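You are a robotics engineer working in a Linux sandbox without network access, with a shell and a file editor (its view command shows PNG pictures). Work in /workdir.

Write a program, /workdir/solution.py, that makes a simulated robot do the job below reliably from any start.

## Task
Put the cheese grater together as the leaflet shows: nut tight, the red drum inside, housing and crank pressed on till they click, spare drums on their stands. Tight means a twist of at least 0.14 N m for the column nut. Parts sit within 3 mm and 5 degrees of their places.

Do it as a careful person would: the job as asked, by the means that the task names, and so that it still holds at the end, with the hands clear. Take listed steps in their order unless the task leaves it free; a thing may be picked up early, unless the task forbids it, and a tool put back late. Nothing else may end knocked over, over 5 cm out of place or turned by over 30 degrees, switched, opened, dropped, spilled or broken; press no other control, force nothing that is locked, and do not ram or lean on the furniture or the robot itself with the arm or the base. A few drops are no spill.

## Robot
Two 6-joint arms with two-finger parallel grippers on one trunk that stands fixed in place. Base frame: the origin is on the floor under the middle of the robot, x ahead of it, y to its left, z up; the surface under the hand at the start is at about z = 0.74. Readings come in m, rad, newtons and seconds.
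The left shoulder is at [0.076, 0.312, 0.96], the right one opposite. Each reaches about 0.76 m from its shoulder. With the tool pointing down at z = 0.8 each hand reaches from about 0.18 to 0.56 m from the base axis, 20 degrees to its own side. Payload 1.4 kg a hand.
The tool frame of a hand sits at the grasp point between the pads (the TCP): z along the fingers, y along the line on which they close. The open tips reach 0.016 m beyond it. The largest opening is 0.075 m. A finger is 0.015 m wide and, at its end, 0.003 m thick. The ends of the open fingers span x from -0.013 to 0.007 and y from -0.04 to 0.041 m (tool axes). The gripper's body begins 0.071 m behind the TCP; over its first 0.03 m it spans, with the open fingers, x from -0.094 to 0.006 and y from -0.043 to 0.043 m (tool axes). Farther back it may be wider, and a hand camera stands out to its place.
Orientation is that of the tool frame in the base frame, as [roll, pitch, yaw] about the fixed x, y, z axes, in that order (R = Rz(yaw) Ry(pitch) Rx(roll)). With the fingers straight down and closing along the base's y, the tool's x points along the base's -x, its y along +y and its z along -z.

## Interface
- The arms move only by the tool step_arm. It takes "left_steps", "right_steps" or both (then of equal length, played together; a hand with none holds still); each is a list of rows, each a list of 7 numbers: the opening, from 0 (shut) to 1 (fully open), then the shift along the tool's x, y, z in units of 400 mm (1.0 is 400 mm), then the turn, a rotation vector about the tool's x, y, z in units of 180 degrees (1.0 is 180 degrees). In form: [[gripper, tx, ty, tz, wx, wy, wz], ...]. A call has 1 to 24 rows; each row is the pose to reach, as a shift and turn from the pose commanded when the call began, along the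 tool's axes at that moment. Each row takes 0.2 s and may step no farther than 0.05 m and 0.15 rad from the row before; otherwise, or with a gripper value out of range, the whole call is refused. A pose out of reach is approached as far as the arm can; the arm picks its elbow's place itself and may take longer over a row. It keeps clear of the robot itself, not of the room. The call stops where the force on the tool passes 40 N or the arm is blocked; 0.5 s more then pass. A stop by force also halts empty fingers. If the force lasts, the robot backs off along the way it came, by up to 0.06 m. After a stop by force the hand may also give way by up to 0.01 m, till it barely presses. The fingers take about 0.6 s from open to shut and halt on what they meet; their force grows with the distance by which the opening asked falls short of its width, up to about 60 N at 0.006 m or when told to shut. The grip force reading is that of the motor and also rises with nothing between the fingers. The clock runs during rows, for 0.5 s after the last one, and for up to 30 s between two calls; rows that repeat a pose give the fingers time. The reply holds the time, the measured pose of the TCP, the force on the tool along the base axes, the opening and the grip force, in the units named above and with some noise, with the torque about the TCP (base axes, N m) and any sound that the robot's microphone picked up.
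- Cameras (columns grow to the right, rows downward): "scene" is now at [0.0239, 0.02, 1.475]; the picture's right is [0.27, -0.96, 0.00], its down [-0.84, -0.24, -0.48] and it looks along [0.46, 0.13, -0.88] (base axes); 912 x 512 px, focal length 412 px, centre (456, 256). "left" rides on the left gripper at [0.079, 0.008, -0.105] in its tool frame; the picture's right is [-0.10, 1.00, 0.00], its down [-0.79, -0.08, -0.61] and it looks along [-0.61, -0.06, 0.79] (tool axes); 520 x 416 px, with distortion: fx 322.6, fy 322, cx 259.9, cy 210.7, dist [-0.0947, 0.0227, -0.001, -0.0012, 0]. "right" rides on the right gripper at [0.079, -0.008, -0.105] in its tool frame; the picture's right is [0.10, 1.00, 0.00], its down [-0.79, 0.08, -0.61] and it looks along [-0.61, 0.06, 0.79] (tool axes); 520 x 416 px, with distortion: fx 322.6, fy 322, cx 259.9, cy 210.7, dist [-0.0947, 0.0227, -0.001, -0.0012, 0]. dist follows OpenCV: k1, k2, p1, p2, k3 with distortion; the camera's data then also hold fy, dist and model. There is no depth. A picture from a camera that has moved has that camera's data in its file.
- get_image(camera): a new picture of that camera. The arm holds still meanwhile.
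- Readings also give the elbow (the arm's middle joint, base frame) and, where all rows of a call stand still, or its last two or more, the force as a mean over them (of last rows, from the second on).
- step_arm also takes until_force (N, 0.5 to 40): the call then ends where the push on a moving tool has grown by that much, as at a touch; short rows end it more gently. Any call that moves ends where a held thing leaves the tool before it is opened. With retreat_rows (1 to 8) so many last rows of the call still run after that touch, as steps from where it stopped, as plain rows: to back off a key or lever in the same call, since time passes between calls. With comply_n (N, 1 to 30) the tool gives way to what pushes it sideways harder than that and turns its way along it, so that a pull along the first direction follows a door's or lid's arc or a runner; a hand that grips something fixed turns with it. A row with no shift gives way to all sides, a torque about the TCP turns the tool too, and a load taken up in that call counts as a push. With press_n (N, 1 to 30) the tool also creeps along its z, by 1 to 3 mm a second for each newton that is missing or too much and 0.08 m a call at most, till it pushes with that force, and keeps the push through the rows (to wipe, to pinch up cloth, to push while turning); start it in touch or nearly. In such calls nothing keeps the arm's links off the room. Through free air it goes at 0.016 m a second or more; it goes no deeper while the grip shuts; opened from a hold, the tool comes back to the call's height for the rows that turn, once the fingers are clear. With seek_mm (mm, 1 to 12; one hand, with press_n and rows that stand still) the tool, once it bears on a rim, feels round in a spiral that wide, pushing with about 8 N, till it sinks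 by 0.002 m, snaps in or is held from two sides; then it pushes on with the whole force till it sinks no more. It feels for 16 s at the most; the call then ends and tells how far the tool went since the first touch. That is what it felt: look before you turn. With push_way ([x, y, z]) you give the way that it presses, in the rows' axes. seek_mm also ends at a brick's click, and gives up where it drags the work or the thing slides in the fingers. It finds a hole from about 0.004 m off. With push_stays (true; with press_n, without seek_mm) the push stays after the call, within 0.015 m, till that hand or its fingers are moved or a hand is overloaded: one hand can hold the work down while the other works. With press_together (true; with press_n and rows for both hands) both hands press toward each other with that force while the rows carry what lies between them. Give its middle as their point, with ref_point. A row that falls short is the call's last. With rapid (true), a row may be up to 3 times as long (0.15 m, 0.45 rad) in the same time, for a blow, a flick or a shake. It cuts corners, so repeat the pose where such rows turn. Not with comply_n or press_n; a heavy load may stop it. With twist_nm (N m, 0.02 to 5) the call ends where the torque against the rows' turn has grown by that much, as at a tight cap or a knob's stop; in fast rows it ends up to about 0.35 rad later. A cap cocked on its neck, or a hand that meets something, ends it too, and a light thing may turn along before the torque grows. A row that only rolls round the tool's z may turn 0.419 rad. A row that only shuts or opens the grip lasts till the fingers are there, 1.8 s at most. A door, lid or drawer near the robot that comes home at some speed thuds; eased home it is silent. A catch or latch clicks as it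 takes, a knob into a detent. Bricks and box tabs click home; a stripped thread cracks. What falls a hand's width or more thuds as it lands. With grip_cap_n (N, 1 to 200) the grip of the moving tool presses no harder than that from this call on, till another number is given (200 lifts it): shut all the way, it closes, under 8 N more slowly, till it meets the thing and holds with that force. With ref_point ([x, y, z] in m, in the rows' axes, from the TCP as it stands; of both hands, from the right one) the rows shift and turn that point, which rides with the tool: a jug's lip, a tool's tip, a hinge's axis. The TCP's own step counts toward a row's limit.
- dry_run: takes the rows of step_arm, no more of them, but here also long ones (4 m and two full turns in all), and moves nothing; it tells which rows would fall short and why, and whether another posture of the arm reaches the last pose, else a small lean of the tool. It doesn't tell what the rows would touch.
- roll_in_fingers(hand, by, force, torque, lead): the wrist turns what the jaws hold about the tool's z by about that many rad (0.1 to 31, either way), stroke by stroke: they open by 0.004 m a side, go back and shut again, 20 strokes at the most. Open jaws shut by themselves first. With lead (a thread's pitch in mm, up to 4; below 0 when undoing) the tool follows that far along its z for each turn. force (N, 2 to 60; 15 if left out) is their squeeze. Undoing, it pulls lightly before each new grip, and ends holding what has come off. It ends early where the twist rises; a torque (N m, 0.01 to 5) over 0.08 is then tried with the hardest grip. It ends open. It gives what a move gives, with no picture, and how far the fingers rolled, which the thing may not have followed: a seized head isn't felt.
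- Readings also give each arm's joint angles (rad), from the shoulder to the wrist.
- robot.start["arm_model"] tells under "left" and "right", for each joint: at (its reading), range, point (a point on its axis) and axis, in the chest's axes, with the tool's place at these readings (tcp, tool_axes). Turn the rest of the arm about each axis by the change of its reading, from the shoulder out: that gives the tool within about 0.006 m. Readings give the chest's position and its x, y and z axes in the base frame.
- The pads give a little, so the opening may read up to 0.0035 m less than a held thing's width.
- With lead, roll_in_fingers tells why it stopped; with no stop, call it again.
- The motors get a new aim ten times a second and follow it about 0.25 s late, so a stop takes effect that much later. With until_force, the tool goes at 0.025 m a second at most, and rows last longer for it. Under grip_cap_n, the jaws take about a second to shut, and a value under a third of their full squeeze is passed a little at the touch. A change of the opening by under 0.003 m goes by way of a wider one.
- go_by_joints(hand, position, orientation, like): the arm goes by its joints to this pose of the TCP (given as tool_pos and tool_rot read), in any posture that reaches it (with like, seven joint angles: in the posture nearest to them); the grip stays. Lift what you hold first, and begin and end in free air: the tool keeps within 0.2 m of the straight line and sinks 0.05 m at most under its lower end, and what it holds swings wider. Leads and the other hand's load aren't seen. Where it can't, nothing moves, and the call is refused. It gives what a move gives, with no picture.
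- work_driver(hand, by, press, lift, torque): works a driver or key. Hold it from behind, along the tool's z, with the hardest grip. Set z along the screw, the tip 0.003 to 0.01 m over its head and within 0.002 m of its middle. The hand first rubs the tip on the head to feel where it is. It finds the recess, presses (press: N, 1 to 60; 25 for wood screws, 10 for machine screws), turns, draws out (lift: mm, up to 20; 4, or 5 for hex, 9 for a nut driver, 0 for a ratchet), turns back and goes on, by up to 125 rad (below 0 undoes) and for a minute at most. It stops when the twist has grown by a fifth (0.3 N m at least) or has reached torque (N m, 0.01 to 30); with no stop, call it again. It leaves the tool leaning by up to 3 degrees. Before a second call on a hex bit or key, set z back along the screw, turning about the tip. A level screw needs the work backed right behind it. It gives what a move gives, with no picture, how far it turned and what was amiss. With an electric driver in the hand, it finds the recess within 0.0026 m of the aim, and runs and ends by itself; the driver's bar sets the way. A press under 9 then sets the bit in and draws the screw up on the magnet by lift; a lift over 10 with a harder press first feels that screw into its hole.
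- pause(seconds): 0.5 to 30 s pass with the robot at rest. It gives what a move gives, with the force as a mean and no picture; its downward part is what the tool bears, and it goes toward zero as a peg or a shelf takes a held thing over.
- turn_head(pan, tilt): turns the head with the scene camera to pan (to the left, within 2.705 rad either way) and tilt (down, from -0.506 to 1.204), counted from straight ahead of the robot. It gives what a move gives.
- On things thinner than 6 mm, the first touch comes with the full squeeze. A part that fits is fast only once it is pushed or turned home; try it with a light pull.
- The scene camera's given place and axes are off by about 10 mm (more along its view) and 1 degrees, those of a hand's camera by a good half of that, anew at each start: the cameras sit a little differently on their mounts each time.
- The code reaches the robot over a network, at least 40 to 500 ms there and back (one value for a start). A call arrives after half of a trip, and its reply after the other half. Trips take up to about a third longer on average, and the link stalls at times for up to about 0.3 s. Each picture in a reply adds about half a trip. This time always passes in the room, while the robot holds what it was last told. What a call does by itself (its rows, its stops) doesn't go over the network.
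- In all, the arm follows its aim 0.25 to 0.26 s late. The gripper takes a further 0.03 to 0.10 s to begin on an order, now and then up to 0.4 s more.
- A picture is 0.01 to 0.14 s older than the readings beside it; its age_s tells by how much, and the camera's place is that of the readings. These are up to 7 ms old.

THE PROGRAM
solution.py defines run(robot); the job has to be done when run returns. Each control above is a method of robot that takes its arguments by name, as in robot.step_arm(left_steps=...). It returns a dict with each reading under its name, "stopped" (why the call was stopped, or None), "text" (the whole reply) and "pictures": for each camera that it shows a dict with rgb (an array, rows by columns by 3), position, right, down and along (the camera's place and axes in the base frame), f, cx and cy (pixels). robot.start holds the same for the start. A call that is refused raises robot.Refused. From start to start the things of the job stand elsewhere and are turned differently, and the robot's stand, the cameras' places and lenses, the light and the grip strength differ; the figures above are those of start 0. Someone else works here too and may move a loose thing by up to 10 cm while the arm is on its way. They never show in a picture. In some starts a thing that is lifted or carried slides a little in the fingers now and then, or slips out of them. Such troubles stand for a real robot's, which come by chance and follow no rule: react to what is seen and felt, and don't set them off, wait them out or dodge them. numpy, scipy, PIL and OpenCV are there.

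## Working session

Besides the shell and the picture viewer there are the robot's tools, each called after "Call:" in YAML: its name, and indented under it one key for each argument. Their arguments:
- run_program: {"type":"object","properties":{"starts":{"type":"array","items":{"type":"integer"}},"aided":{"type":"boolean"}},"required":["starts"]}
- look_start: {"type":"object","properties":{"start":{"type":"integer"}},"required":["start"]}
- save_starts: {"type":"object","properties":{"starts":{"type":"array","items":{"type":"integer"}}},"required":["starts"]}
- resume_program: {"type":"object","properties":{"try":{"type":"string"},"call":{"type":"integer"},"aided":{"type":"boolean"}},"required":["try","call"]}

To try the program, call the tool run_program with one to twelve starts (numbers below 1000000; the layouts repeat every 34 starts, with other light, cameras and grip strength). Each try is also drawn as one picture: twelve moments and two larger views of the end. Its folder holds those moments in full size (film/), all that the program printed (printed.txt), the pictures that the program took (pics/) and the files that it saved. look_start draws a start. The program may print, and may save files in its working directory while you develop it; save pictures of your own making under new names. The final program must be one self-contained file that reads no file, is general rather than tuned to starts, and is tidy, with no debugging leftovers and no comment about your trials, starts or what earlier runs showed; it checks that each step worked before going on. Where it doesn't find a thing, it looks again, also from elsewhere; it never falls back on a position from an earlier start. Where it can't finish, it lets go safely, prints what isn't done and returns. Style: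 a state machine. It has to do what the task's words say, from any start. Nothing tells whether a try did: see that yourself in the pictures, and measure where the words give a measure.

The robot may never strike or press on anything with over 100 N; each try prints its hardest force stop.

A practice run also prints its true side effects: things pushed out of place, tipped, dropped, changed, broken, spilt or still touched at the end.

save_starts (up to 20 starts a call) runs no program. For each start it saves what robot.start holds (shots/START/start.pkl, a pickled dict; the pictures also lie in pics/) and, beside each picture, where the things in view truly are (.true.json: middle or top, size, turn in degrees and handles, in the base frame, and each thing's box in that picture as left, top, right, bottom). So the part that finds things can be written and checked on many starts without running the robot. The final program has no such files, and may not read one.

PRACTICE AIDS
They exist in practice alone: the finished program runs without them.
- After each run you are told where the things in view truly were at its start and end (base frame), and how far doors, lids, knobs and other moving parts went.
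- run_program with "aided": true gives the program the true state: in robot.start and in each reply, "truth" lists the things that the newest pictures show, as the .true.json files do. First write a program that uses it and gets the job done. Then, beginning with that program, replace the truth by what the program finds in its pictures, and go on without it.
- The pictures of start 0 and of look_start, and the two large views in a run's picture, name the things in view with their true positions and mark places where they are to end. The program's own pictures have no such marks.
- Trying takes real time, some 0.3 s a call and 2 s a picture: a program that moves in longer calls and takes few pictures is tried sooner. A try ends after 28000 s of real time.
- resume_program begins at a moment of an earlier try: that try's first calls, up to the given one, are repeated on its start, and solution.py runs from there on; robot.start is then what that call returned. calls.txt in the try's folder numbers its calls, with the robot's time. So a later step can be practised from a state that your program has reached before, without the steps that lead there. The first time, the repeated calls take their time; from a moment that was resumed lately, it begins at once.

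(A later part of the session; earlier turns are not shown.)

```bash
cd /workdir; cat src/h_world.py src/i_plan.py
```

```text
# ----------------------------------------------------------------------------
# The room as the cameras show it
# ----------------------------------------------------------------------------

class Thing(Frame):
    """A part or a fixture. It is known once found, and seated once it has been fitted."""

    def __init__(self, belief, name, kind, colour=PALE):
        super().__init__(belief, None, np.eye(4), spread(0, 0))
        self.name, self.kind, self.colour = name, kind, colour
        self.known = self.seated = False

    @property
    def middle(self):
        return apply(self.T, self.kind.mesh.middle)


class World:
    """Finds things in pictures and keeps their poses, and the arms' errors, up to date."""

    HAND_ROWS = 336

    def __init__(self, start):
        self.belief = Belief()
        self.arms = [Arm(self.belief, hand, start) for hand in HANDS]
        self.head = Camera(self.belief, "scene", None, np.eye(4), spread(0, 0))
        self.base, self.board = Thing(self.belief, "base", BASE, GREY), Thing(self.belief, "board", BOARD)
        self.leaflet = Thing(self.belief, "leaflet", LEAFLET)
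        self.table = np.array([[0.12, -0.85], [0.9, 0.85]])
        self.clutter = np.zeros((0, 2))
        self.parts = {name: Thing(self.belief, name, step.kind, step.colour) for name, step in KIT.items()}

    @property
    def things(self):
        return [t for t in (self.base, self.board, self.leaflet, *self.parts.values()) if t.known]

    def other(self, arm):
        return self.arms[1 - self.arms.index(arm)]

    def support(self, part):
        return self.parts.get(KIT[part.name].support, self.base)

    def seat(self, part):
        """Where a part belongs, in the axes of its support."""
        step = KIT[part.name]
        return inv(KIT[step.support].seat) @ step.seat if step.support in KIT else step.seat

    def bare(self, pts):
        """How far points on the board are from its blocks and cradles."""
        return cKDTree(self.clutter).query(pts[:, :2])[0] if len(self.clutter) else np.ones(len(pts))

    def aim_head(self, picture):
        axes = np.column_stack([picture["right"], picture["down"], picture["along"]])
        self.head.local = pose(picture["position"], Rotation.from_matrix(axes).as_matrix())
        self.head.loosen(spread(np.array([7, 7, 14]), 0.8), self.head.T)

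    def view(self, camera, picture):
        return View.of(picture, camera, None if camera is self.head else self.HAND_ROWS)

    def screens(self, camera, thing=None):
        """The meshes that may hide a thing from a camera, in that camera's axes."""
        meshes = [(t.kind.mesh, shifted(t.T, -3 * MM * EZ * (t is self.board))) for t in self.things if t is not thing]
        meshes += [pair for arm in self.arms for pair in arm.meshes(arm.camera is camera)]
        back = inv(camera.T)
        return [(mesh, back @ T) for mesh, T in meshes + [(DECK.mesh, np.eye(4))]]

    def floor(self, p):
        """Height of what lies under a point, and how far the point is from the nearest step in it."""
        steps = [t.kind.solids[0].beside(apply(inv(t.T), p)) for t in (self.board, self.base) if t.known]
        if len(steps) < 2:
            return TABLE + 12 * MM, 1.0
        return TABLE + 12 * MM * sum(d < 0 for d in steps), min(np.abs(steps))

    def fit(self, view, thing, slack):
        A, J = thing.seen_from(view.camera)
        J = np.vstack([J, self.belief.rows(view.camera.lens.slot)])
        doubt = self.belief.doubt(J) + J[:, thing.slot] @ slack @ J[:, thing.slot].T
        return Fit(view, thing.kind, A, doubt, self.screens(view.camera, thing)), J

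    def likeness(self, view, colour):
        """How much each pixel looks like a colour, from 0 to 1."""
        light, red, yellow = view.colours()
        if colour not in (PALE, CLEAR, DARK):
            return np.exp(-0.5 * (((red - colour[0]) / colour[2]) ** 2 + ((yellow - colour[1]) / colour[3]) ** 2))
        plain = ramp(red, -0.4, -0.3) * ramp(np.abs(yellow - 1.8 * red), 0.4, 0.25)
        if colour == DARK:
            return plain * ramp(light, -0.45, -0.85) * ramp(red, 0.12, 0.02)
        if colour == PALE:
            return plain * ramp(red, -0.02, -0.08) * ramp(light, -1.3, -0.8)
        board = view.mask(TABLE + 0.02, lambda p: BOARD.solids[0].beside(apply(inv(self.board.T), p)) < 0.012)
        return plain * ramp(red + 0.08 * board.astype(np.float32), 0.065, 0.03) * ramp(red, -0.18, -0.12)

    def painted(self, view, thing, fit):
        """How much of a fitted shape has the thing's colour."""
        if thing.colour in (PALE, CLEAR, GREY):
            return 1.0
        uv = paint_pixels(view, thing.kind, fit.A, fit.screens)
        return float(sample(self.likeness(view, thing.colour), uv).mean()) if len(uv) > 5 else 1.0

    def track(self, view, thing, motions=(), about=None):
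        """Learns from a thing where it is expected, or where one of some unseen motions has taken it.

        True: seen; False: not there; None: out of sight.
        """
        slack = spread(0, 0)
        fit, J = self.fit(view, thing, slack)
        for wider in (thing.slack(motion, about) for motion in motions):
            other = self.fit(view, thing, wider)[0]
            if other.quality > fit.quality + 0.025:
                fit, slack = other, wider
        if not fit.visible or (fit.contour.share < 0.3 and fit.contour.count < 120):
            return None
        if fit.quality < thing.kind.clarity or fit.surprise() > 40 or self.painted(view, thing, fit) < 0.15:
            return False
        before = view.camera.lens.error
        self.belief.cov[thing.slot, thing.slot] += slack
        thing.sighting = fit.quality
        self.belief.learn(J, *fit.evidence())
        change = view.camera.lens.error - before
        view.focal, view.centre = view.focal + change[0], view.centre + change[1:]
        return True

    def balance(self, view):
        """Takes the board's wood as this camera's reference for colours."""
        grid = np.stack(np.meshgrid(np.linspace(-0.41, 0.41, 50), np.linspace(-0.15, 0.14, 20), 0.012), -1)
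        pts = apply(inv(view.T) @ self.board.T, grid.reshape(-1, 3))
        pts = pts[view.shows(view.project(pts)) & (pts[:, 2] > 0)]
        for mesh, T in self.screens(view.camera, self.board):
            pts = pts[~mesh.hides(T, pts)]
        if len(pts) > 60:
            view.camera.cast = np.median(sample(view.tone, view.project(pts)), 0)

    def open_ground(self, view, thing, near=None, reach=0.0):
        """Mask of the pixels in which a thing that lies on the table could show."""
        low, high = self.table.copy()
        if self.board.known:
            (low if thing is self.leaflet else high)[0] = self.board.T[0, 3] + (0.15 if thing is self.leaflet else 0.25)
        mask = view.mask(TABLE + 0.03, lambda p: ((p[..., :2] > low - 0.02) & (p[..., :2] < high)).all(-1))
        if near is not None:
            mask &= view.mask(near[2], lambda p: np.linalg.norm(p - near, axis=2) < reach + 1.5 * thing.kind.mesh.radius)
        for mesh, T in self.screens(view.camera, thing):
            if mesh is not BOARD.mesh and (mesh is not BASE.mesh or thing.colour == PALE) and not mesh.clear:
                corners = apply(T, mesh.vertices)[mesh.triangles]
                for triangle in np.round(view.project(corners[corners[..., 2].min(1) > 0.01])).astype(np.int32):
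                    cv2.fillConvexPoly(mask, triangle, 0)
        return mask

    def sightings(self, view, thing, near=None, reach=0.0):
        """Scored poses of a thing lying on the table, from patches of its colour and from its outline."""
        kind = thing.kind
        far = norm(near - view.T[:3, 3]) if near is not None else 1.2 * (view.T[2, 3] - TABLE)
        radius = kind.mesh.radius * view.focal[0] / far
        n = int(np.clip(round(radius / 28), 1, 4))
        view, radius = view.shrunk(n), radius / n
        like = self.likeness(view, thing.colour) * self.open_ground(view, thing, near, reach)
        patches = cv2.GaussianBlur(like, (0, 0), 0.35 * radius) - 0.8 * cv2.GaussianBlur(like, (0, 0), radius)
        peaks, weakest = [] if near is None else [view.pixel(near)], max(0.04, 0.25 * patches.max())
        while len(peaks) < 5 and patches.max() > weakest and (near is None or reach):
            peaks.append(np.array(cv2.minMaxLoc(patches)[3]))
            cv2.circle(patches, peaks[-1].tolist(), int(0.9 * radius), 0, -1)
        screens, back, found = self.screens(view.camera, thing), inv(view.T), []
        shifts = square(int(0.75 * radius) + 2, 2)
        for peak in peaks:
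            floor = self.floor(view.on_plane(peak, TABLE + 0.03))[0]
            for R in kind.ways_to_lie():
                height = apply(kind.laid(R, EZ, floor), kind.mesh.middle)[2]
                A = back @ kind.laid(R, view.on_plane(peak, height), floor)
                contour, paint = Contour(view, kind, A, screens, 70), paint_pixels(view, kind, A, screens)[:60]
                if contour.count >= 8 and len(paint) >= 5:
                    score = view.match(*contour.pixels(A), shifts) + 0.5 * sample(like, paint + shifts[:, None]).mean(1)
                    place = view.on_plane(peak + shifts[score.argmax()], height)
                    found.append((score.max() * min(1, 0.6 + 0.6 * contour.share), kind.laid(R, place, floor)))
        return sorted(found, key=lambda pair: -pair[0]), view, like

    def resting_doubt(self, thing, T):
        """How freely a thing may lie, about its middle: near a step it may be propped up."""
        if self.floor(apply(T, thing.kind.mesh.middle))[1] < thing.kind.mesh.radius and thing.name in KIT:
            return spread(np.array([7, 7, 6]), np.array([10, 10, 7]))
        slack = 2.0 if thing.name in KIT else 0.0
        return spread(np.array([6, 6, slack]), np.array([slack, slack, 6]))

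    def find(self, view, thing, near=None, reach=0.0):
        """Searches a picture for a thing that lies on the table, anywhere or near a point."""
        found, small, like = self.sightings(view, thing, near, reach)
        screens, best = self.screens(view.camera, thing), (thing.kind.clarity + 0.2, None)
        for T in [T for _, T in found[:8]] + [thing.T] * thing.known:
            middle = apply(T, thing.kind.mesh.middle)
            to_camera = both(view.T).T @ carry(T[:3, 3] - middle)
            doubt = to_camera @ self.resting_doubt(thing, T) @ to_camera.T
            fit = Fit(view, thing.kind, inv(view.T) @ T, doubt, screens)
            paint = paint_pixels(small, thing.kind, fit.A, screens)
            if fit.visible and len(paint) >= 5 and fit.quality > thing.kind.clarity:
                score = (fit.quality + 0.6 * sample(like, paint).mean()) * min(1, 0.6 + 0.6 * fit.contour.share)
                usual = (view.T @ fit.A)[2, :3] @ thing.kind.rests[0][2] > 0.9
                best = max(best, (score + 0.04 * usual, view.T @ fit.A), key=lambda pair: pair[0])
        thing.score = best[0]
        if best[1] is None:
            return False
        thing.put(view.camera, inv(view.T) @ best[1], spread(0, 0))
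        thing.ride_on(None)
        self.set_down(thing)
        thing.known = True
        self.track(view, thing)
        return True

    def set_down(self, thing):
        thing.loosen(self.resting_doubt(thing, thing.T), pose(thing.middle))

    def find_table(self, view):
        """Finds the corners of the reddish table top around the board."""
        light, red, yellow = view.colours()
        board = view.mask(TABLE, lambda p: BOARD.solids[0].beside(apply(inv(self.board.T), p)) < 0.02)
        wood = ((red > 0.11) & (red < 0.35) & (yellow > 0.1) & (light > -0.55)).astype(np.uint8)
        labels = cv2.connectedComponents(cv2.morphologyEx(wood | board, cv2.MORPH_OPEN, np.ones((7, 7))))[1]
        top = view.on_plane(np.argwhere(labels == np.median(labels[board > 0]))[::20, ::-1], TABLE)
        self.table = np.percentile(top[:, :2], [0.2, 99.8], axis=0)

    def find_base(self, view):
        """Finds the base, which fixes the room's level, then the board under it and the leaflet."""
        rows = view.tone[view.size[1] // 4:3 * view.size[1] // 4].reshape(-1, 3)
        view.camera.cast = np.array([np.percentile(rows[:, 0], 85), 0.27, 0.49])
        if not self.find(view, self.base):
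            return False
        level = frame_z(EZ, self.base.T[:3, 0])
        self.base.put(None, BASE.laid(level, self.base.middle, TABLE + 14 * MM), spread(30 * (EX + EY), 5 * EZ))
        self.board.put(self.base, pose([0, -0.055, -0.012]), spread(4 * (EX + EY), 0.3 * EZ))
        self.base.known = self.board.known = bool(self.track(view, self.base) and self.track(view, self.board))
        if self.base.known:
            self.balance(view)
            self.find_table(view)
            self.find(view, self.leaflet)
        return self.base.known


# ----------------------------------------------------------------------------
# Planning: clearances, grasps, paths and places to look from
# ----------------------------------------------------------------------------

REST = np.array([-0.7, -0.15, 1.65, 1.3, np.pi / 2, 0])
SPARE = 22 * MM


class Obstacles:
    """The table and a set of solids and balls, to measure clearances against."""

    FAR = 0.04

    def __init__(self, placed, balls=None, table=TABLE):
        self.solids = [(solid, inv(T @ solid.T)) for kind, T in placed for solid in kind.solids]
        self.balls, self.table = balls, table

    @classmethod
    def around(cls, world, arm, skip=(), other_arm=True):
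        """All that an arm has to keep clear of, but for what it holds and some things to skip."""
        other = world.other(arm)
        placed = [(t.kind, t.T) for t in world.things if t not in skip and t is not arm.load]
        balls = other.beads(other.tool.T[None], other.q[None], other.width) if other_arm else None
        return cls(placed + [(DECK, arm.tool.stand)], balls)

    def clearance(self, middles, radii=0.0):
        """For each of a stack of sets of balls, the smallest gap to anything, up to FAR."""
        gaps = np.minimum((middles[..., 2] - radii).min(1) - self.table, self.FAR)
        centre = middles.mean(1)
        extent = (np.linalg.norm(middles - centre[:, None], axis=2) + radii).max(1)
        for solid, back in self.solids:
            near = np.flatnonzero(solid.distance(apply(back, centre)) - extent < gaps)
            if len(near):
                gaps[near] = np.minimum(gaps[near], (solid.distance(apply(back, middles[near])) - radii).min(1))
        if self.balls is not None:
            others, sizes = self.balls[0][0], self.balls[1]
            few = (sizes > 0.01) | (np.arange(len(sizes)) % 5 == 0)
            for ball, size in zip(others[few], np.maximum(sizes[few], 0.012)):
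                near = np.flatnonzero(np.linalg.norm(centre - ball, axis=1) - extent - size < gaps)
                if len(near):
                    apart = np.linalg.norm(middles[near] - ball, axis=2) - radii - size
                    gaps[near] = np.minimum(gaps[near], apart.min(1))
        return gaps


class Grasps:
    """Ways in which the hand can hold a shape; grasps that its symmetry makes alike share a family."""

    def __init__(self, rows):
        self.G, self.widths, self.costs, self.family = map(np.array, zip(*rows))
        self.families = self.family.max() + 1

    @classmethod
    def of(cls, kind):
        rows, families, itself = [], {}, Obstacles([(kind, np.eye(4))], table=-1)
        for n, (at, headings, width, depth, cost) in enumerate(kind.grips):
            middles, radii = hand_beads(width * MM)
            for heading, lean, flip in product(headings, range(0, 181, 10), (0, 1)):
                R = rot(EZ * (heading - 90) * DEG) @ rot(EY * (180 - lean) * DEG) @ rot(EZ * np.pi * flip)
                G = pose(np.array(at) * MM, R) @ pose([0.2 * depth * MM, 0, (depth - 16) * MM])
                alike = (n, lean, flip, heading % (360 // kind.fold) if kind.fold else 0)
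                if itself.clearance(apply(G[None], middles), np.where(radii > 0.01, radii, 0))[0] > -0.6 * MM:
                    rows.append((G, width * MM, cost, families.setdefault(alike, len(families))))
        return cls(rows)

    @classmethod
    def held(cls, arm):
        fold = arm.load.kind.fold or 36
        return cls([(pose(R=rot(EZ * 2 * np.pi * k / fold)) @ inv(arm.load.local), arm.width, 0.0, 0) for k in range(fold)])


GRASPS = {kind: Grasps.of(kind) for kind in {step.kind for step in KIT.values()}}


def opening_for(width):
    return np.minimum(width + SPARE, OPEN)


def way_out(T):
    """The direction in which a hand leaves a grasp: back and up, in the plane of its fingers."""
    y, z = T[..., :3, 1], T[..., :3, 2]
    return unit(0.8 * (EZ - y * y[..., 2:]) - z)


class Station:
    """A pose at which a part is taken or left, with what each grasp costs there for each arm."""

    def __init__(self, part, T, lift=0.04 * EZ, seat=False):
        self.part, self.T, self.lift, self.seat = part, T, lift, seat
        self.grasps, self.costs = GRASPS[part.kind], {}

    def assess(self, arm, obstacles, wanted=None, slack=0):
        """Fills in the costs of the grasps of the wanted families, and gives each family's least."""
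        grasps = self.grasps
        i = np.arange(len(grasps.G)) if wanted is None else np.flatnonzero(wanted[grasps.family])
        T = self.T @ grasps.G[i]
        cost = grasps.costs[i] + 1.2 * np.arccos(np.clip(-T[:, 2, 2], -1, 1)) ** 2
        itself = Obstacles([(self.part.kind, self.T)], table=-1)
        checks = [(0, 0, True), (0, 1, False), (0.05, 0, True), (0.025, 0, True), (0, 0, False)]
        for out, lifted, _ in checks[:3]:
            room = arm.solve(shifted(T, out * way_out(T) + lifted * self.lift))[1]
            i, T, cost = (a[room > 0.06 - 0.05 * slack] for a in (i, T, cost + 0.6 * ramp(room, 0.3, 0.06) ** 2))
        for out, lifted, is_open in checks:
            if not len(i):
                break
            there = shifted(T, out * way_out(T) + lifted * self.lift)
            widths = opening_for(grasps.widths[i]) if is_open else grasps.widths[i]
            beads = arm.beads(there, arm.solve(there)[0], widths)
            clear = obstacles.clearance(*beads)
            cost = cost + 0.35 * ramp(clear, 0.012, 0) ** 2
            if out:
                clear = np.minimum(clear, itself.clearance(*beads) + 2 * MM)
            i, T, cost = (a[clear > -2 * MM * slack] for a in (i, T, cost))
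        self.costs[arm] = np.full(len(grasps.G), np.inf)
        self.costs[arm][i] = cost
        least = np.full(grasps.families, np.inf)
        np.minimum.at(least, grasps.family[i], cost)
        return least

    def best(self, arm, family):
        return int(np.argmin(np.where(self.grasps.family == family, self.costs[arm], np.inf)))


class Transfer:
    """One carry: the arm, its grasp in the part's axes, and the station where the part is left."""

    def __init__(self, arm, family, origin, target, cost):
        i = origin.best(arm, family)
        self.arm, self.grasp, self.width = arm, origin.grasps.G[i], origin.grasps.widths[i]
        self.family, self.target, self.cost = family, target, cost


class Planner:
    """Chooses grasps, stopovers, paths and viewpoints."""

    STOPOVER_COST = 3.0

    def __init__(self, world):
        self.world = world
        self.rng = np.random.default_rng(0)

    def free_spots(self, part, count=6):
        """Well-spread places on the board with room for a part."""
        world = self.world
        inset = part.kind.mesh.radius * 0.75
        x, y = np.arange(-0.43 + inset, 0.43 - inset, 0.015), np.arange(-0.165 + inset, 0.14 - inset, 0.012)
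        spots = apply(world.board.T, np.stack(np.meshgrid(x, y, 0.02), -1).reshape(-1, 3))
        others = Obstacles([(t.kind, t.T) for t in world.things if t not in (part, world.board)], table=-1)
        others.FAR = 0.2
        room = np.minimum(others.clearance(spots[:, None]), world.bare(spots)) - inset
        merit = np.where(room > 0.004, np.minimum(room, 0.04) - 0.3 * np.abs(spots[:, 0] - 0.38), -np.inf)
        chosen = []
        while len(chosen) < count and np.isfinite(merit.max()):
            chosen.append(spots[merit.argmax()])
            merit[np.linalg.norm(spots - chosen[-1], axis=1) < 0.09] = -np.inf
        return chosen

    def seats(self, part):
        """The stations at which a part is let go of when it has been fitted."""
        world, step = self.world, KIT[part.name]
        way = world.base.T[:3, :3] @ step.way
        T = shifted(world.support(part).T @ world.seat(part), -step.short * way)
        return [Station(part, T @ pose(R=rot(EZ * roll * DEG)), (step.short - step.stroke - step.hover) * way, True)
                for roll in range(0, 360, 20 if part.kind is CRANK else 360)]

    def placing(self, arm, stations):
        """The best pose at which an arm can leave its load, held as it is, at one of some stations."""
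        obstacles, grasps = Obstacles.around(self.world, arm, other_arm=False), Grasps.held(arm)
        for station in stations:
            station.grasps = grasps
        costs = [station.assess(arm, obstacles, slack=1)[0] for station in stations]
        if not np.isfinite(costs).any():
            return None
        station = stations[np.argmin(costs)]
        return station.T @ grasps.G[station.best(arm, 0)] @ arm.load.local

    def transfer(self, part, shunned=()):
        """The first carry on the cheapest way to one of a part's seats, with stopovers if need be."""
        arms, families = self.world.arms, GRASPS[part.kind].families
        obstacles = [Obstacles.around(self.world, arm, [part], other_arm=False) for arm in arms]

        def assess(stations, wanted=None):
            masks = [None, None] if wanted is None else wanted.reshape(2, -1)
            return np.array([np.concatenate([s.assess(*entry) for entry in zip(arms, obstacles, masks)])
                             for s in stations]).reshape(len(stations), 2 * families)

        def cheapest(stations, costs):
            if not np.isfinite(costs).any():
                return None
            k, way = np.unravel_index(costs.argmin(), costs.shape)
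            return Transfer(arms[way // families], way % families, origin, stations[k], costs.min())

        origin, seats = Station(part, part.T), self.seats(part)
        take, leave = assess([origin])[0], assess(seats)
        for arm, family in shunned:
            take[arms.index(arm) * families + family] += 1.5
        best = cheapest(seats, take + leave)
        if best is not None and best.cost < take.min() + leave.min() + self.STOPOVER_COST:
            return best
        leave, floor = leave.min(0), TABLE + 12 * MM
        for thorough in (False, True):
            ways = [R for R in part.kind.ways_to_lie(30) if thorough or R[2, 2] > 0.99]
            stops = [Station(part, part.kind.laid(R, spot, floor)) for spot in self.free_spots(part) for R in ways]
            stops = [s for s in stops if obstacles[0].clearance(apply(shifted(s.T, 6 * MM * EZ), part.kind.hull)[None]) > 4 * MM]
            at = assess(stops, None if thorough else np.isfinite(take) | np.isfinite(leave))
            onward = (at + leave).min(1, initial=np.inf) + self.STOPOVER_COST
            for _ in range(2 * thorough):
                relay = (at + onward[:, None]).min(0, initial=np.inf)
                onward = np.minimum(onward, (at + relay).min(1, initial=np.inf) + self.STOPOVER_COST)
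            via = cheapest(stops, take + at + onward[:, None])
            if via is not None or best is not None:
                return min(filter(None, (best, via)), key=lambda t: t.cost)
        return None

    def gaps(self, arm, obstacles, q, width):
        """Clearance of an arm and its load in each of some postures."""
        T = np.array([arm.tool.stand @ arm.chain.forward(row + arm.tool.terms[0]) for row in q])
        gaps = obstacles.clearance(*arm.beads(T, q, width))
        if arm.load is not None:
            gaps = np.minimum(gaps, obstacles.clearance(apply(T @ arm.load.local, arm.load.kind.hull)))
        return gaps

    def path(self, arm, goal, width):
        """Postures that lead to the goal's through free air, or None."""
        obstacles, start = Obstacles.around(self.world, arm), arm.q
        ends = self.gaps(arm, obstacles, np.array([start, goal]), width)
        A, B = arm.tool.T, arm.tool.place(goal)

        def length(a, b):
            return norm((b - a) * [0.4, 0.4, 0.3, 0.25, 0.17, 0.12])

        def free(a, b):
            q = np.linspace(a, b, 2 + int(length(a, b) / 0.018))
            want = np.array([min(0.022, ends[0] + 0.15 * length(start, row), ends[1] + 0.15 * length(row, goal)) for row in q])
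            return all((self.gaps(arm, obstacles, q[k::3], width) > want[k::3] - 1.5 * MM).all() for k in range(min(3, len(q))))

        def exits(T, q, wild):
            moves = [h * EZ + back * unit(arm.chain.points[1] - T[:3, 3]) for h, back in
                     ((0.04, 0), (0.09, 0), (0.03, 0.06), (0.1, 0.08), (0.16, 0.03), (0.2, 0.12), (0.05, 0.15))]
            moves += [d * way_out(T) for d in (0.05, 0.11)] + [d * EY + 0.03 * EZ for d in (-0.08, 0.08)]
            if wild:
                moves = self.rng.normal(0, 0.08, (25, 3)) + 0.07 * EZ
            near = arm.solve(np.array([shifted(T, d) for d in moves]))[0]
            near = np.clip(near, arm.chain.low + 0.05, arm.chain.high - 0.05)
            return [row for row in near if row[2] + arm.chain.crook > 0.3 and free(q, row)]

        if free(start, goal):
            return [goal]
        firsts, lasts = [start], [goal]
        for wild in (False, True):
            firsts, lasts = firsts + exits(A, start, wild), lasts + exits(B, goal, wild)
            routes = [[a, b] for a in firsts for b in lasts]
            routes += [[a, np.r_[(a[0] + b[0]) / 2, REST[1:3], (a[3:] + b[3:]) / 2], b] for a, b in routes]
            routes.sort(key=lambda r: sum(length(a, b) for a, b in zip([start, *r], [*r, goal])))
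            for route in routes[:300]:
                if all(free(a, b) for a, b in zip(route, route[1:])):
                    return [*route, goal]
        return None

    def viewpoints(self, arm, point, far=0.2, prefer=None, subject=()):
        """Postures, best first, from which an arm's camera has a clear view of a point."""
        n = 2500
        heading, dip = self.rng.uniform(-np.pi, np.pi, n), self.rng.uniform(5, 85, n) * DEG
        sight = np.column_stack([np.cos(dip) * np.cos(heading), np.cos(dip) * np.sin(heading), -np.sin(dip)])
        y = unit(np.cross(sight, self.rng.normal(size=(n, 3))))
        distance = far * self.rng.uniform(0.85, 1.7, n)
        T = np.tile(np.eye(4), (n, 1, 1))
        T[:, :3] = np.stack([np.cross(y, sight), y, sight, point - distance[:, None] * sight], 2)
        T = T @ pose(R=rot(-EX * 0.27)) @ inv(arm.camera.local)
        q, room = arm.solve(T)
        cost = 1.5 * distance / far + 0.5 * np.linalg.norm(q - (arm.q + REST) / 2, axis=1) + (prefer(sight) if prefer else 0)
        i = np.flatnonzero(room > 0.1)
        i = i[np.argsort(cost[i])][:500]
        if not len(i):
            return []
        i = i[Obstacles.around(self.world, arm).clearance(*arm.beads(T[i], q[i], OPEN)) > 0.025]
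        if not len(i):
            return []
        line = point - (np.linspace(0.15, 0.9, 14)[:, None] * distance[i, None, None]) * sight[i, None]
        hidden = ramp(Obstacles.around(self.world, arm, subject).clearance(line), 0.012, -0.003)
        return q[i[np.argsort(cost[i] + 3 * hidden)]]
```

```bash
cd /workdir; cat src/j_move.py src/k_eyes.py src/l_skill.py src/m_job.py; cat dev/tail.py dev/mk.py
```

```text
# ----------------------------------------------------------------------------
# Moving the arms
# ----------------------------------------------------------------------------

class Mishap(Exception):
    """A step did not work."""


def line(A, B, step):
    """Poses from A, which is left out, to B."""
    d = gap(A, B)
    count = 1 + int(max(norm(d[:3]), 0.15 * norm(d[3:])) / step)
    return [nudged(A, d * k / count) for k in range(1, count + 1)]


class Driver:
    """Moves the arms by their joint angles, allowing for the joints' friction and softness."""

    FRICTION = np.array([3, 10, 5, 3.5, 4, 4]) * 1e-3
    LEARNING = np.array([0.05, 0.4, 0.35, 0.25, 0.15, 0.1])
    STIFFNESS = np.array([80, 80, 80, 10, 10, 10])

    def __init__(self, robot, world, planner):
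        self.robot, self.world, self.planner = robot, world, planner
        self.clock, self.told = robot.start["clock"], ""

    def call(self, control, **arguments):
        try:
            reply = getattr(self.robot, control)(**arguments)
        except self.robot.Refused as refusal:
            raise Mishap(f"{control} was refused: {refusal}") from None
        for arm in self.world.arms:
            arm.read(reply)
        self.clock, self.told = reply["clock"], self.told + reply["text"]
        return reply

    def anchor(self, arm):
        """Gives an arm a known commanded pose, where it stands, for later rows to count from."""
        aim = arm.q + arm.droop
        T = arm.chain.forward(aim)
        self.call("go_by_joints", hand=arm.hand, position=T[:3, 3].tolist(),
                  orientation=Rotation.from_matrix(T[:3, :3]).as_euler("xyz").tolist(),
                  like=np.insert(aim, 2, 0).tolist())
        arm.aim, arm.anchored = aim, True

    @staticmethod
    def rows_needed(arm, a, b):
        """The length of a move between two postures, in rows."""
        T = [arm.chain.forward(q) for q in np.linspace(a, b, 2 + int(norm(b - a) / 0.1))]
        steps = np.array([gap(A, B) for A, B in zip(T, T[1:])]).reshape(-1, 2, 3)
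        return len(steps) * (np.linalg.norm(steps, axis=2) / [0.047, 0.14]).max()

    def play(self, routes, **options):
        """Commands each arm through its postures, with as many rows between them as they need."""
        rows = {arm: [q for a, b in zip([arm.aim, *route], route)
                      for q in np.linspace(a, b, 2 + int(self.rows_needed(arm, a, b)))[1:]]
                for arm, route in routes.items()}
        count = max(map(len, rows.values()))
        for first in range(0, count, 24):
            chunks = {arm: (qs + qs[-1:] * count)[first:min(first + 24, count)] for arm, qs in rows.items()}
            steps = {}
            for arm, chunk in chunks.items():
                moves = inv(arm.chain.forward(arm.aim)) @ [arm.chain.forward(q) for q in chunk]
                steps[arm.hand + "_steps"] = [np.r_[arm.opening / OPEN, D[:3, 3] / 0.4, rotvec(D) / np.pi].tolist()
                                              for D in moves]
            reply = self.call("step_arm", **steps, **options)
            trouble = reply["stopped"] or ("out of reach" in reply["text"] and "a pose was out of reach")
            for arm, chunk in chunks.items():
                arm.aim, arm.anchored = (arm.q + arm.droop, False) if trouble else (chunk[-1], arm.anchored)
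            if trouble:
                raise Mishap(f"the arm was stopped: {trouble}")

    def travel(self, arm, goal, opening=None):
        """Takes an arm to a posture through free air."""
        if not arm.anchored:
            self.anchor(arm)
        route = self.planner.path(arm, goal, max(arm.width, opening or 0))
        if route is None:
            raise Mishap(f"the {arm.hand} arm has no free way")
        last = goal - [q for q in (arm.q + 1e-6, *route) if norm(q - goal) > 0][-1]
        lead = np.tanh(last / 0.005)
        aim, row = goal + arm.droop + self.FRICTION * lead, last / max(self.rows_needed(arm, goal - last, goal), 1)
        arm.opening = arm.opening if opening is None else opening
        before = arm.q
        self.play({arm: [q for q in route if norm(q - goal) > 0] + [aim - 0.6 * row, aim - 0.15 * row, aim]})
        arm.lead = lead
        self.learn_droop(arm, before)

    def learn_droop(self, arm, before):
        """Finds how far each joint rests from its command, apart from friction, after a free move."""
        lag = arm.aim - arm.q
        moved = (arm.q - before) * arm.lead > 0.002
        stuck = np.clip(arm.droop, lag - self.FRICTION, lag + self.FRICTION)
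        seen = np.clip(np.where(moved, lag - self.FRICTION * arm.lead, stuck), -0.03, 0.03)
        arm.droop = arm.droop + self.LEARNING * (seen - arm.droop)

    def glide(self, arm, poses, push=None):
        """Takes the hand through true poses, a row each; push is the force it is to exert in each."""
        route, q = [], arm.q
        for T, force in zip(poses, np.broadcast_to(0 if push is None else push, (len(poses), 3))):
            target = arm.tool.joints_for(T)
            arm.lead = np.clip(0.5 * arm.lead + (target - q) / 0.002, -1, 1)
            give = arm.chain.jacobian(target)[:3].T @ force / self.STIFFNESS
            route.append(target + arm.droop + self.FRICTION * arm.lead + give)
            q = target
        self.play({arm: route})

    def settle(self, arm, T, tolerance=1.5 * MM, step=15 * MM):
        """Takes the hand straight to a true pose in free air, and corrects it until it is there."""
        for _ in range(3):
            before, miss = arm.q, gap(arm.tool.T, T)
            if max(norm(miss[:3]), 0.06 * norm(miss[3:])) < tolerance:
                break
            self.glide(arm, line(arm.tool.T, T, step))
            self.learn_droop(arm, before)

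    def grip(self, arm, opening, **options):
        arm.opening = opening
        self.play({arm: [arm.aim]}, **options)


# ----------------------------------------------------------------------------
# Looking
# ----------------------------------------------------------------------------

class Eyes:
    """Takes pictures, moving the head or a hand to do so, and learns from them."""

    def __init__(self, robot, world, planner, driver):
        self.robot, self.world, self.planner, self.driver = robot, world, planner, driver
        self.head_moved = True

    def turn_head(self, pan, tilt):
        self.driver.call("turn_head", pan=pan, tilt=tilt)
        self.head_moved = True

    def look(self, camera):
        """A new view, with the camera placed by the fixed things in it."""
        world = self.world
        picture = self.robot.get_image(camera=camera.name)["pictures"][camera.name]
        if camera is world.head and self.head_moved:
            world.aim_head(picture)
            self.head_moved = False
        view = world.view(camera, picture)
        if world.base.known:
            world.track(view, world.base)
            world.track(view, world.board)
            world.balance(view)
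            for part in world.parts.values():
                if part.seated:
                    world.track(view, part)
        return view

    def look_at(self, arm, point, far=0.2, prefer=None, subject=()):
        """Takes an arm's camera to where it sees a point, and looks; None if there is no such place."""
        for q in self.planner.viewpoints(arm, point, far, prefer, subject)[:4]:
            if self.planner.path(arm, q, OPEN) is not None:
                self.driver.travel(arm, q, OPEN)
                return self.look(arm.camera)
        return None

    def scan(self):
        """Checks with the head where the loose parts lie, and searches for those that are not there."""
        world = self.world
        view = self.look(world.head)
        loose = [part for part in world.parts.values() if not part.seated and part.parent is None]
        lost = [part for part in loose if not part.known or world.track(view, part) is False]
        for part in lost:
            part.known = False
        for part in sorted(lost, key=lambda part: SEARCH_ORDER.index(part.name)):
            world.find(view, part)

    def calibrate(self, arm):
        """Looks at the base from several sides, which tells where the hand and its camera truly are."""
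        base, inward = self.world.base, -np.sign(arm.chain.points[0, 1])
        for far, heading, dip in ((0.3, 40, 60), (0.22, 10, 40), (0.2, 85, 45), (0.18, 45, 75)):
            wanted = rot(EZ * inward * heading * DEG) @ rot(EY * dip * DEG) @ EX
            self.look_at(arm, base.middle, far, lambda sight: 6 * np.linalg.norm(sight - wanted, axis=1), [base])


SEARCH_ORDER = ["red drum", "green drum", "blue drum", "pusher", "cup", "nut", "crank", "housing", "column", "chute"]


# ----------------------------------------------------------------------------
# Handling the parts
# ----------------------------------------------------------------------------

class Fitter:
    """Picks parts up, carries them and fits them."""

    def __init__(self, world, planner, driver, eyes):
        self.world, self.planner, self.driver, self.eyes = world, planner, driver, eyes

    def rest(self, arm):
        if norm(arm.q - REST) > 0.2:
            self.driver.travel(arm, REST)

    def approach(self, part, transfer):
        """Brings the open hand before its grasp. True if the part still lies there."""
        arm, T = transfer.arm, part.T @ transfer.grasp
        self.driver.travel(arm, arm.tool.joints_for(shifted(T, 0.05 * way_out(T))), opening_for(transfer.width))
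        part.loosen(spread(1, 1), pose(part.middle))
        return self.world.track(self.eyes.look(arm.camera), part)

    def grasp(self, part, transfer):
        arm, T = transfer.arm, part.T @ transfer.grasp
        self.driver.settle(arm, T, 2 * MM)
        self.driver.grip(arm, 0.0)
        if abs(arm.width - transfer.width + 1.5 * MM) > 5 * MM:
            raise Mishap(f"the fingers closed to {arm.width / MM:.0f} mm on the {part.name}")
        self.take_in_hand(arm, part, transfer.grasp)
        self.driver.settle(arm, shifted(arm.tool.T, 0.04 * EZ), 8 * MM)
        self.see_load(arm)

    def take_in_hand(self, arm, part, grasp):
        """Lets a part ride on the hand, centred and squared by the pads."""
        arm.load = part
        part.ride_on(arm.tool)
        part.loosen(spread(np.array([1, 3, 1]), np.array([2, 1.5, 3])), arm.tool.T)
        J = carry(-part.local[:3, 3]) @ self.world.belief.rows(part.slot)
        H = np.linalg.inv(spread(np.array([20, 0.4, 20]), np.array([1, 20, 20])))
        self.world.belief.learn(J, H, H @ gap(part.local @ grasp, np.eye(4)))

    def see_load(self, arm, view=None):
        """Checks that a part is still in the hand, and sees how it sits there."""
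        part = arm.load
        if arm.width < 12 * MM:
            raise Mishap(f"the {part.name} slipped out of the fingers")
        slips = [spread(slip * np.array([1, 0.1, 1]), slip * np.array([0.3, 1.2, 0.3])) for slip in (0.5, 3, 8)]
        part.loosen(slips[0], arm.tool.T)
        if self.world.track(view or self.eyes.look(arm.camera), part, slips[1:], arm.tool.T) is False:
            raise Mishap(f"the {part.name} is not seen in the hand")

    def let_go(self, arm):
        """Opens the fingers and draws the hand back."""
        if arm.load is not None:
            arm.load.ride_on(None)
            arm.load.loosen(spread(1.5, 1.5), pose(arm.load.middle))
            arm.load = None
        self.driver.grip(arm, float(opening_for(arm.width)))
        self.driver.settle(arm, shifted(arm.tool.T, 0.05 * way_out(arm.tool.T)), 10 * MM)

    def set_down(self, arm, T):
        part = arm.load
        self.driver.travel(arm, arm.tool.joints_for(shifted(T, 0.03 * EZ) @ inv(part.local)))
        self.see_load(arm)
        self.driver.settle(arm, shifted(T, 4 * MM * EZ) @ inv(part.local), 2 * MM)
        self.driver.glide(arm, line(arm.tool.T, shifted(T, -2 * MM * EZ) @ inv(part.local), 3 * MM))
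        self.let_go(arm)


class Joint:
    """A part in a hand on its way into its seat."""

    def __init__(self, fitter, arm, goal):
        self.fitter, self.driver, self.world, self.arm, self.part = fitter, fitter.driver, fitter.world, arm, arm.load
        self.step, self.support = KIT[self.part.name], self.world.support(self.part)
        self.way = self.world.base.T[:3, :3] @ self.step.way
        self.goal = inv(self.support.T) @ shifted(goal, self.step.short * self.way)

    def hand_at(self, height, aside=0.0):
        """The pose of the hand that has the part so far short of its seat."""
        return shifted(self.support.T @ self.goal, aside - height * self.way) @ inv(self.part.local)

    def offset(self):
        """How far the part is short of its seat, how far beside its way there, and how far turned."""
        d = gap(self.part.T, self.support.T @ self.goal)
        return d[:3] @ self.way, norm(np.cross(d[:3], self.way)), norm(d[3:])

    def bring(self):
        self.driver.travel(self.arm, self.arm.tool.joints_for(self.hand_at(self.step.stroke + self.step.hover)))
        self.fitter.see_load(self.arm)

    def watch(self):
        """Has the other hand's camera look at the joint from another side than this hand's does."""
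        point = (self.support.T @ self.goal)[:3, 3] - self.step.stroke * self.way
        own = unit(np.cross(point - self.arm.camera.T[:3, 3], self.way))
        view = self.fitter.eyes.look_at(self.world.other(self.arm), point, 0.2,
                                        lambda sight: -4 * np.abs(sight @ own), [self.support, self.part])
        if view is not None:
            self.world.track(view, self.part)

    def align(self):
        self.driver.settle(self.arm, self.hand_at(self.step.stroke + 5 * MM), step=4 * MM)
        self.fitter.see_load(self.arm)

    def advance(self, height, force=0.0, step=4 * MM, aside=0.0):
        start = self.offset()[0]
        heights = np.r_[np.linspace(start, height, 2 + int(abs(height - start) / step)), height, height]
        push = np.r_[np.zeros(len(heights) - 2), 0.5, 1][:, None] * force * self.way
        self.driver.glide(self.arm, [self.hand_at(h, aside) for h in heights], push)

    def enter(self):
        """Dabs the part at the place where it should go in, and then around it, until it does."""
        stroke, across = self.step.stroke, frame_z(self.way)[:, :2]
        for k in range(20):
            aside = 0.55 * MM * np.sqrt(max(k - 3, 0)) * across @ [np.cos(2.4 * k), np.sin(2.4 * k)]
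            self.driver.settle(self.arm, self.hand_at(stroke + 4 * MM, aside), step=5 * MM)
            if k % 2 == 0:
                self.fitter.see_load(self.arm)
            if k % 6 == 2:
                self.watch()
            st(self,'up')
            self.advance(stroke - 10 * MM, aside=aside, step=3 * MM)
            st(self,'dab')
            if self.offset()[0] < stroke - 5 * MM:
                return
        raise Mishap(f"the {self.part.name} does not go in")


# ----------------------------------------------------------------------------
# The job
# ----------------------------------------------------------------------------

PARKED = np.array([-1.75, 0.1, 1.76, 1.2, np.pi / 2, 0])


class Job:
    """The state machine. Each state is a method that returns the next one."""

    def __init__(self, robot):
        self.world = World(robot.start)
        self.planner = Planner(self.world)
        self.driver = Driver(robot, self.world, self.planner)
        self.eyes = Eyes(robot, self.world, self.planner, self.driver)
        self.fitter = Fitter(self.world, self.planner, self.driver, self.eyes)
        self.part = self.transfer = self.joint = None

    def survey(self):
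        world = self.world
        for arm in world.arms:
            self.driver.anchor(arm)
        self.driver.play({arm: [PARKED] for arm in world.arms})
        self.eyes.turn_head(0.0, 1.1)
        world.find_base(self.eyes.look(world.head))
        self.eyes.scan()
        return self.calibrate

    def calibrate(self):
        for arm in self.world.arms:
            self.fitter.rest(self.world.other(arm))
            self.eyes.calibrate(arm)
        return self.choose

    def choose(self):
        self.part = next((part for part in self.world.parts.values() if not part.seated), None)
        return self.locate if self.part else None

    def locate(self):
        self.eyes.scan()
        return self.inspect

    def inspect(self):
        world, part = self.world, self.part
        arm = min(world.arms, key=lambda arm: norm(arm.chain.points[0] - part.middle))
        self.fitter.rest(world.other(arm))
        view = self.eyes.look_at(arm, part.middle, 0.14 + 1.6 * part.kind.mesh.radius, lambda sight: 4 * np.abs(sight[:, 2] + 0.78), [part])
        if not world.find(view, part, part.middle):
            raise Mishap("not found")
        return self.plan

    def plan(self):
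        self.transfer = self.planner.transfer(self.part)
        return self.pick

    def pick(self):
        self.fitter.rest(self.world.other(self.transfer.arm))
        if not self.fitter.approach(self.part, self.transfer):
            raise Mishap("moved")
        self.fitter.grasp(self.part, self.transfer)
        return self.carry

    def carry(self):
        arm = self.transfer.arm
        if not self.transfer.target.seat:
            self.fitter.set_down(arm, self.planner.placing(arm, [self.transfer.target]))
            return self.inspect
        self.joint = Joint(self.fitter, arm, self.planner.placing(arm, self.planner.seats(self.part)))
        self.joint.bring()
        return self.fit

# ---- dev harness ----
import pickle, io, time, traceback, os, sys
np.set_printoptions(precision=1,suppress=True,linewidth=200)
_G=globals()
_TN={'base':'grater base','column':'grater column','nut':'column nut','green drum':'fine drum','blue drum':'medium drum','red drum':'coarse drum','housing':'grater housing','crank':'grater crank','chute':'feed chute','pusher':'food pusher','cup':'catch cup'}
_OUT=[None]
def say(*a):
    if _OUT[0] is None: _OUT[0]=open('o.txt','w')
    print(*a,file=_OUT[0],flush=True)
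def _named():
    d={k:v for k,v in _G.items() if isinstance(v,Kind) or (isinstance(v,type) and v.__module__==Kind.__module__)}
    for k,v in list(d.items()):
        if isinstance(v,Kind) and v in GRASPS: d['grasps '+k]=GRASPS[v]
    return d
class _P(pickle.Pickler):
    def __init__(s,f): super().__init__(f); s.ids={id(v):k for k,v in _named().items()}
    def persistent_id(s,o): return 'robot' if isinstance(o,Rec) else s.ids.get(id(o))
def dump(o,path):
    with open(path,'wb') as f: _P(f).dump(o)
def load(path,robot=None):
    u=pickle.Unpickler(open(path,'rb')); d=_named(); d['robot']=robot
    class U(pickle.Unpickler):
        def persistent_load(s,k): return d[k]
    return U(open(path,'rb')).load()
class Rec:
    def __init__(s,r,n=0): s.r=r; s.start=r.start; s.Refused=r.Refused; s.n=n; s.f=open('log.pkl','wb'); s.truth={}; s.last=r.start; s.job=None; pickle.dump(('start',n,{},r.start),s.f)
    def after(s):
        if s.job and os.path.exists('w%03d.pkl'%s.n): dump(s.job.world,'a%03d.pkl'%s.n)
    def __getattr__(s,name):
        def f(**kw):
            s.after(); r=getattr(s.r,name)(**kw); s.n+=1
            pickle.dump((name,s.n,kw,r),s.f); s.f.flush()
            if name=='get_image':
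                s.truth={t['name']:t for t in (r.get('truth') or [])} if not isinstance(r.get('truth'),dict) else {t['name']:t for t in r['truth']['things']}
                if s.job: dump(s.job.world,'w%03d.pkl'%s.n)
                say('  #%d pic %s'%(s.n,kw['camera']))
            else:
                s.last=r
                notes=[l for l in r['text'].split('\n') if l and not l.startswith(('left_','right_','chest','head','clock','right joints','left joints'))]
                if notes or r['stopped']: say('  #%d NOTE'%s.n,r['stopped'],notes)
            return r
        return f
def _hook(rec):
    tr,fit,find,settle=World.track,World.fit,World.find,Driver.settle
    def fit2(w,v,t,sl):
        r=fit(w,v,t,sl)
        if not sl.any() or r[0].quality>_G['_FIT'].quality+.025: _G['_FIT']=r[0]
        return r
    def terr(t):
        e=rec.truth.get(_TN.get(t.name)); return '' if e is None else 'err %s tilt %.1f/%d'%((t.middle-e['centre'])*1e3,np.arccos(np.clip(t.T[2,2],-1,1))/DEG,e['tilt'])
    def tr2(w,v,t,*a,**k):
        r=tr(w,v,t,*a,**k); f=_G['_FIT']
        if r is not None and (r is False or VERBOSE or t is rec.job.part): say('     %s %s q%.2f n%d s%.0f d%s %s'%(t.name,r,f.quality,f.contour.count,f.surprise(),np.r_[f.step[:3]*1e3,f.step[3:6]/DEG],terr(t)))
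        return r
    def find2(w,v,t,*a,**k):
        r=find(w,v,t,*a,**k); say('     find',t.name,r,'%.2f'%getattr(t,'score',0),terr(t) if r else ''); return r
    def settle2(d,arm,T,*a,**k):
        n=rec.n; r=settle(d,arm,T,*a,**k); g=gap(arm.tool.T,T)
        if VERBOSE: say('  settle',rec.n-n,g[:3]*1e3,g[3:]/DEG,'droop',arm.droop*1e3)
        return r
    World.track,World.fit,World.find,Driver.settle=tr2,fit2,find2,settle2
def drive(robot,stop=None):
    rec=Rec(robot,RESUME[1] if RESUME else 0); _hook(rec); _G['REC']=rec
    if RESUME:
        job,name=load('/workdir/runs/%s/s%03d.pkl'%RESUME,rec); state=getattr(job,name)
    else: job=Job(rec); state=job.survey
    rec.job=job; t0=time.time()
    try:
        while state:
            dump((job,state.__name__),'s%03d.pkl'%rec.n)
            say('== #%d t=%.0f real=%.0f cpu=%.0f %s %s'%(rec.n,job.driver.clock,time.time()-t0,time.process_time(),state.__name__,job.part.name if job.part else ''))
            if stop and stop(job,state): break
            state=job.step(state) if hasattr(job,'step') else state()
    except Exception: say(traceback.format_exc()); print(traceback.format_exc()[-600:])
    rec.after(); return job
def st(j,tag):
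    a=j.arm; o=j.offset(); d=gap(j.support.T@j.goal,j.part.T); say('   >',tag,'#%d'%REC.n,'h %.1f'%(o[0]*1e3),d[:3]*1e3,d[3:]/DEG,'F',REC.last[a.hand+'_ft_force'],'M',REC.last[a.hand+'_wrist_torque'],'w',a.width)
def tru(*ns):
    for n in ns:
        e=REC.truth.get(_TN[n])
        if e: say('   truth',n,e['centre'],e['yaw'],e['tilt'])
"""mk.py [experiment file] [run dir, call]"""
import glob,sys,os
s=''.join(open(f).read() for f in sorted(glob.glob('/workdir/src/*.py')))
a=sys.argv[1:]
if a:
    s+='\nVERBOSE=%s\nRESUME=%r\n'%(os.environ.get('V','0'),(a[1],int(a[2])) if len(a)>1 else None)+open('/workdir/dev/tail.py').read()
    s+=open(a[0]).read() if a[0]!='-' else 'def run(robot): drive(robot)\n'
compile(s,'s','exec'); open('/workdir/solution.py','w').write(s)
```

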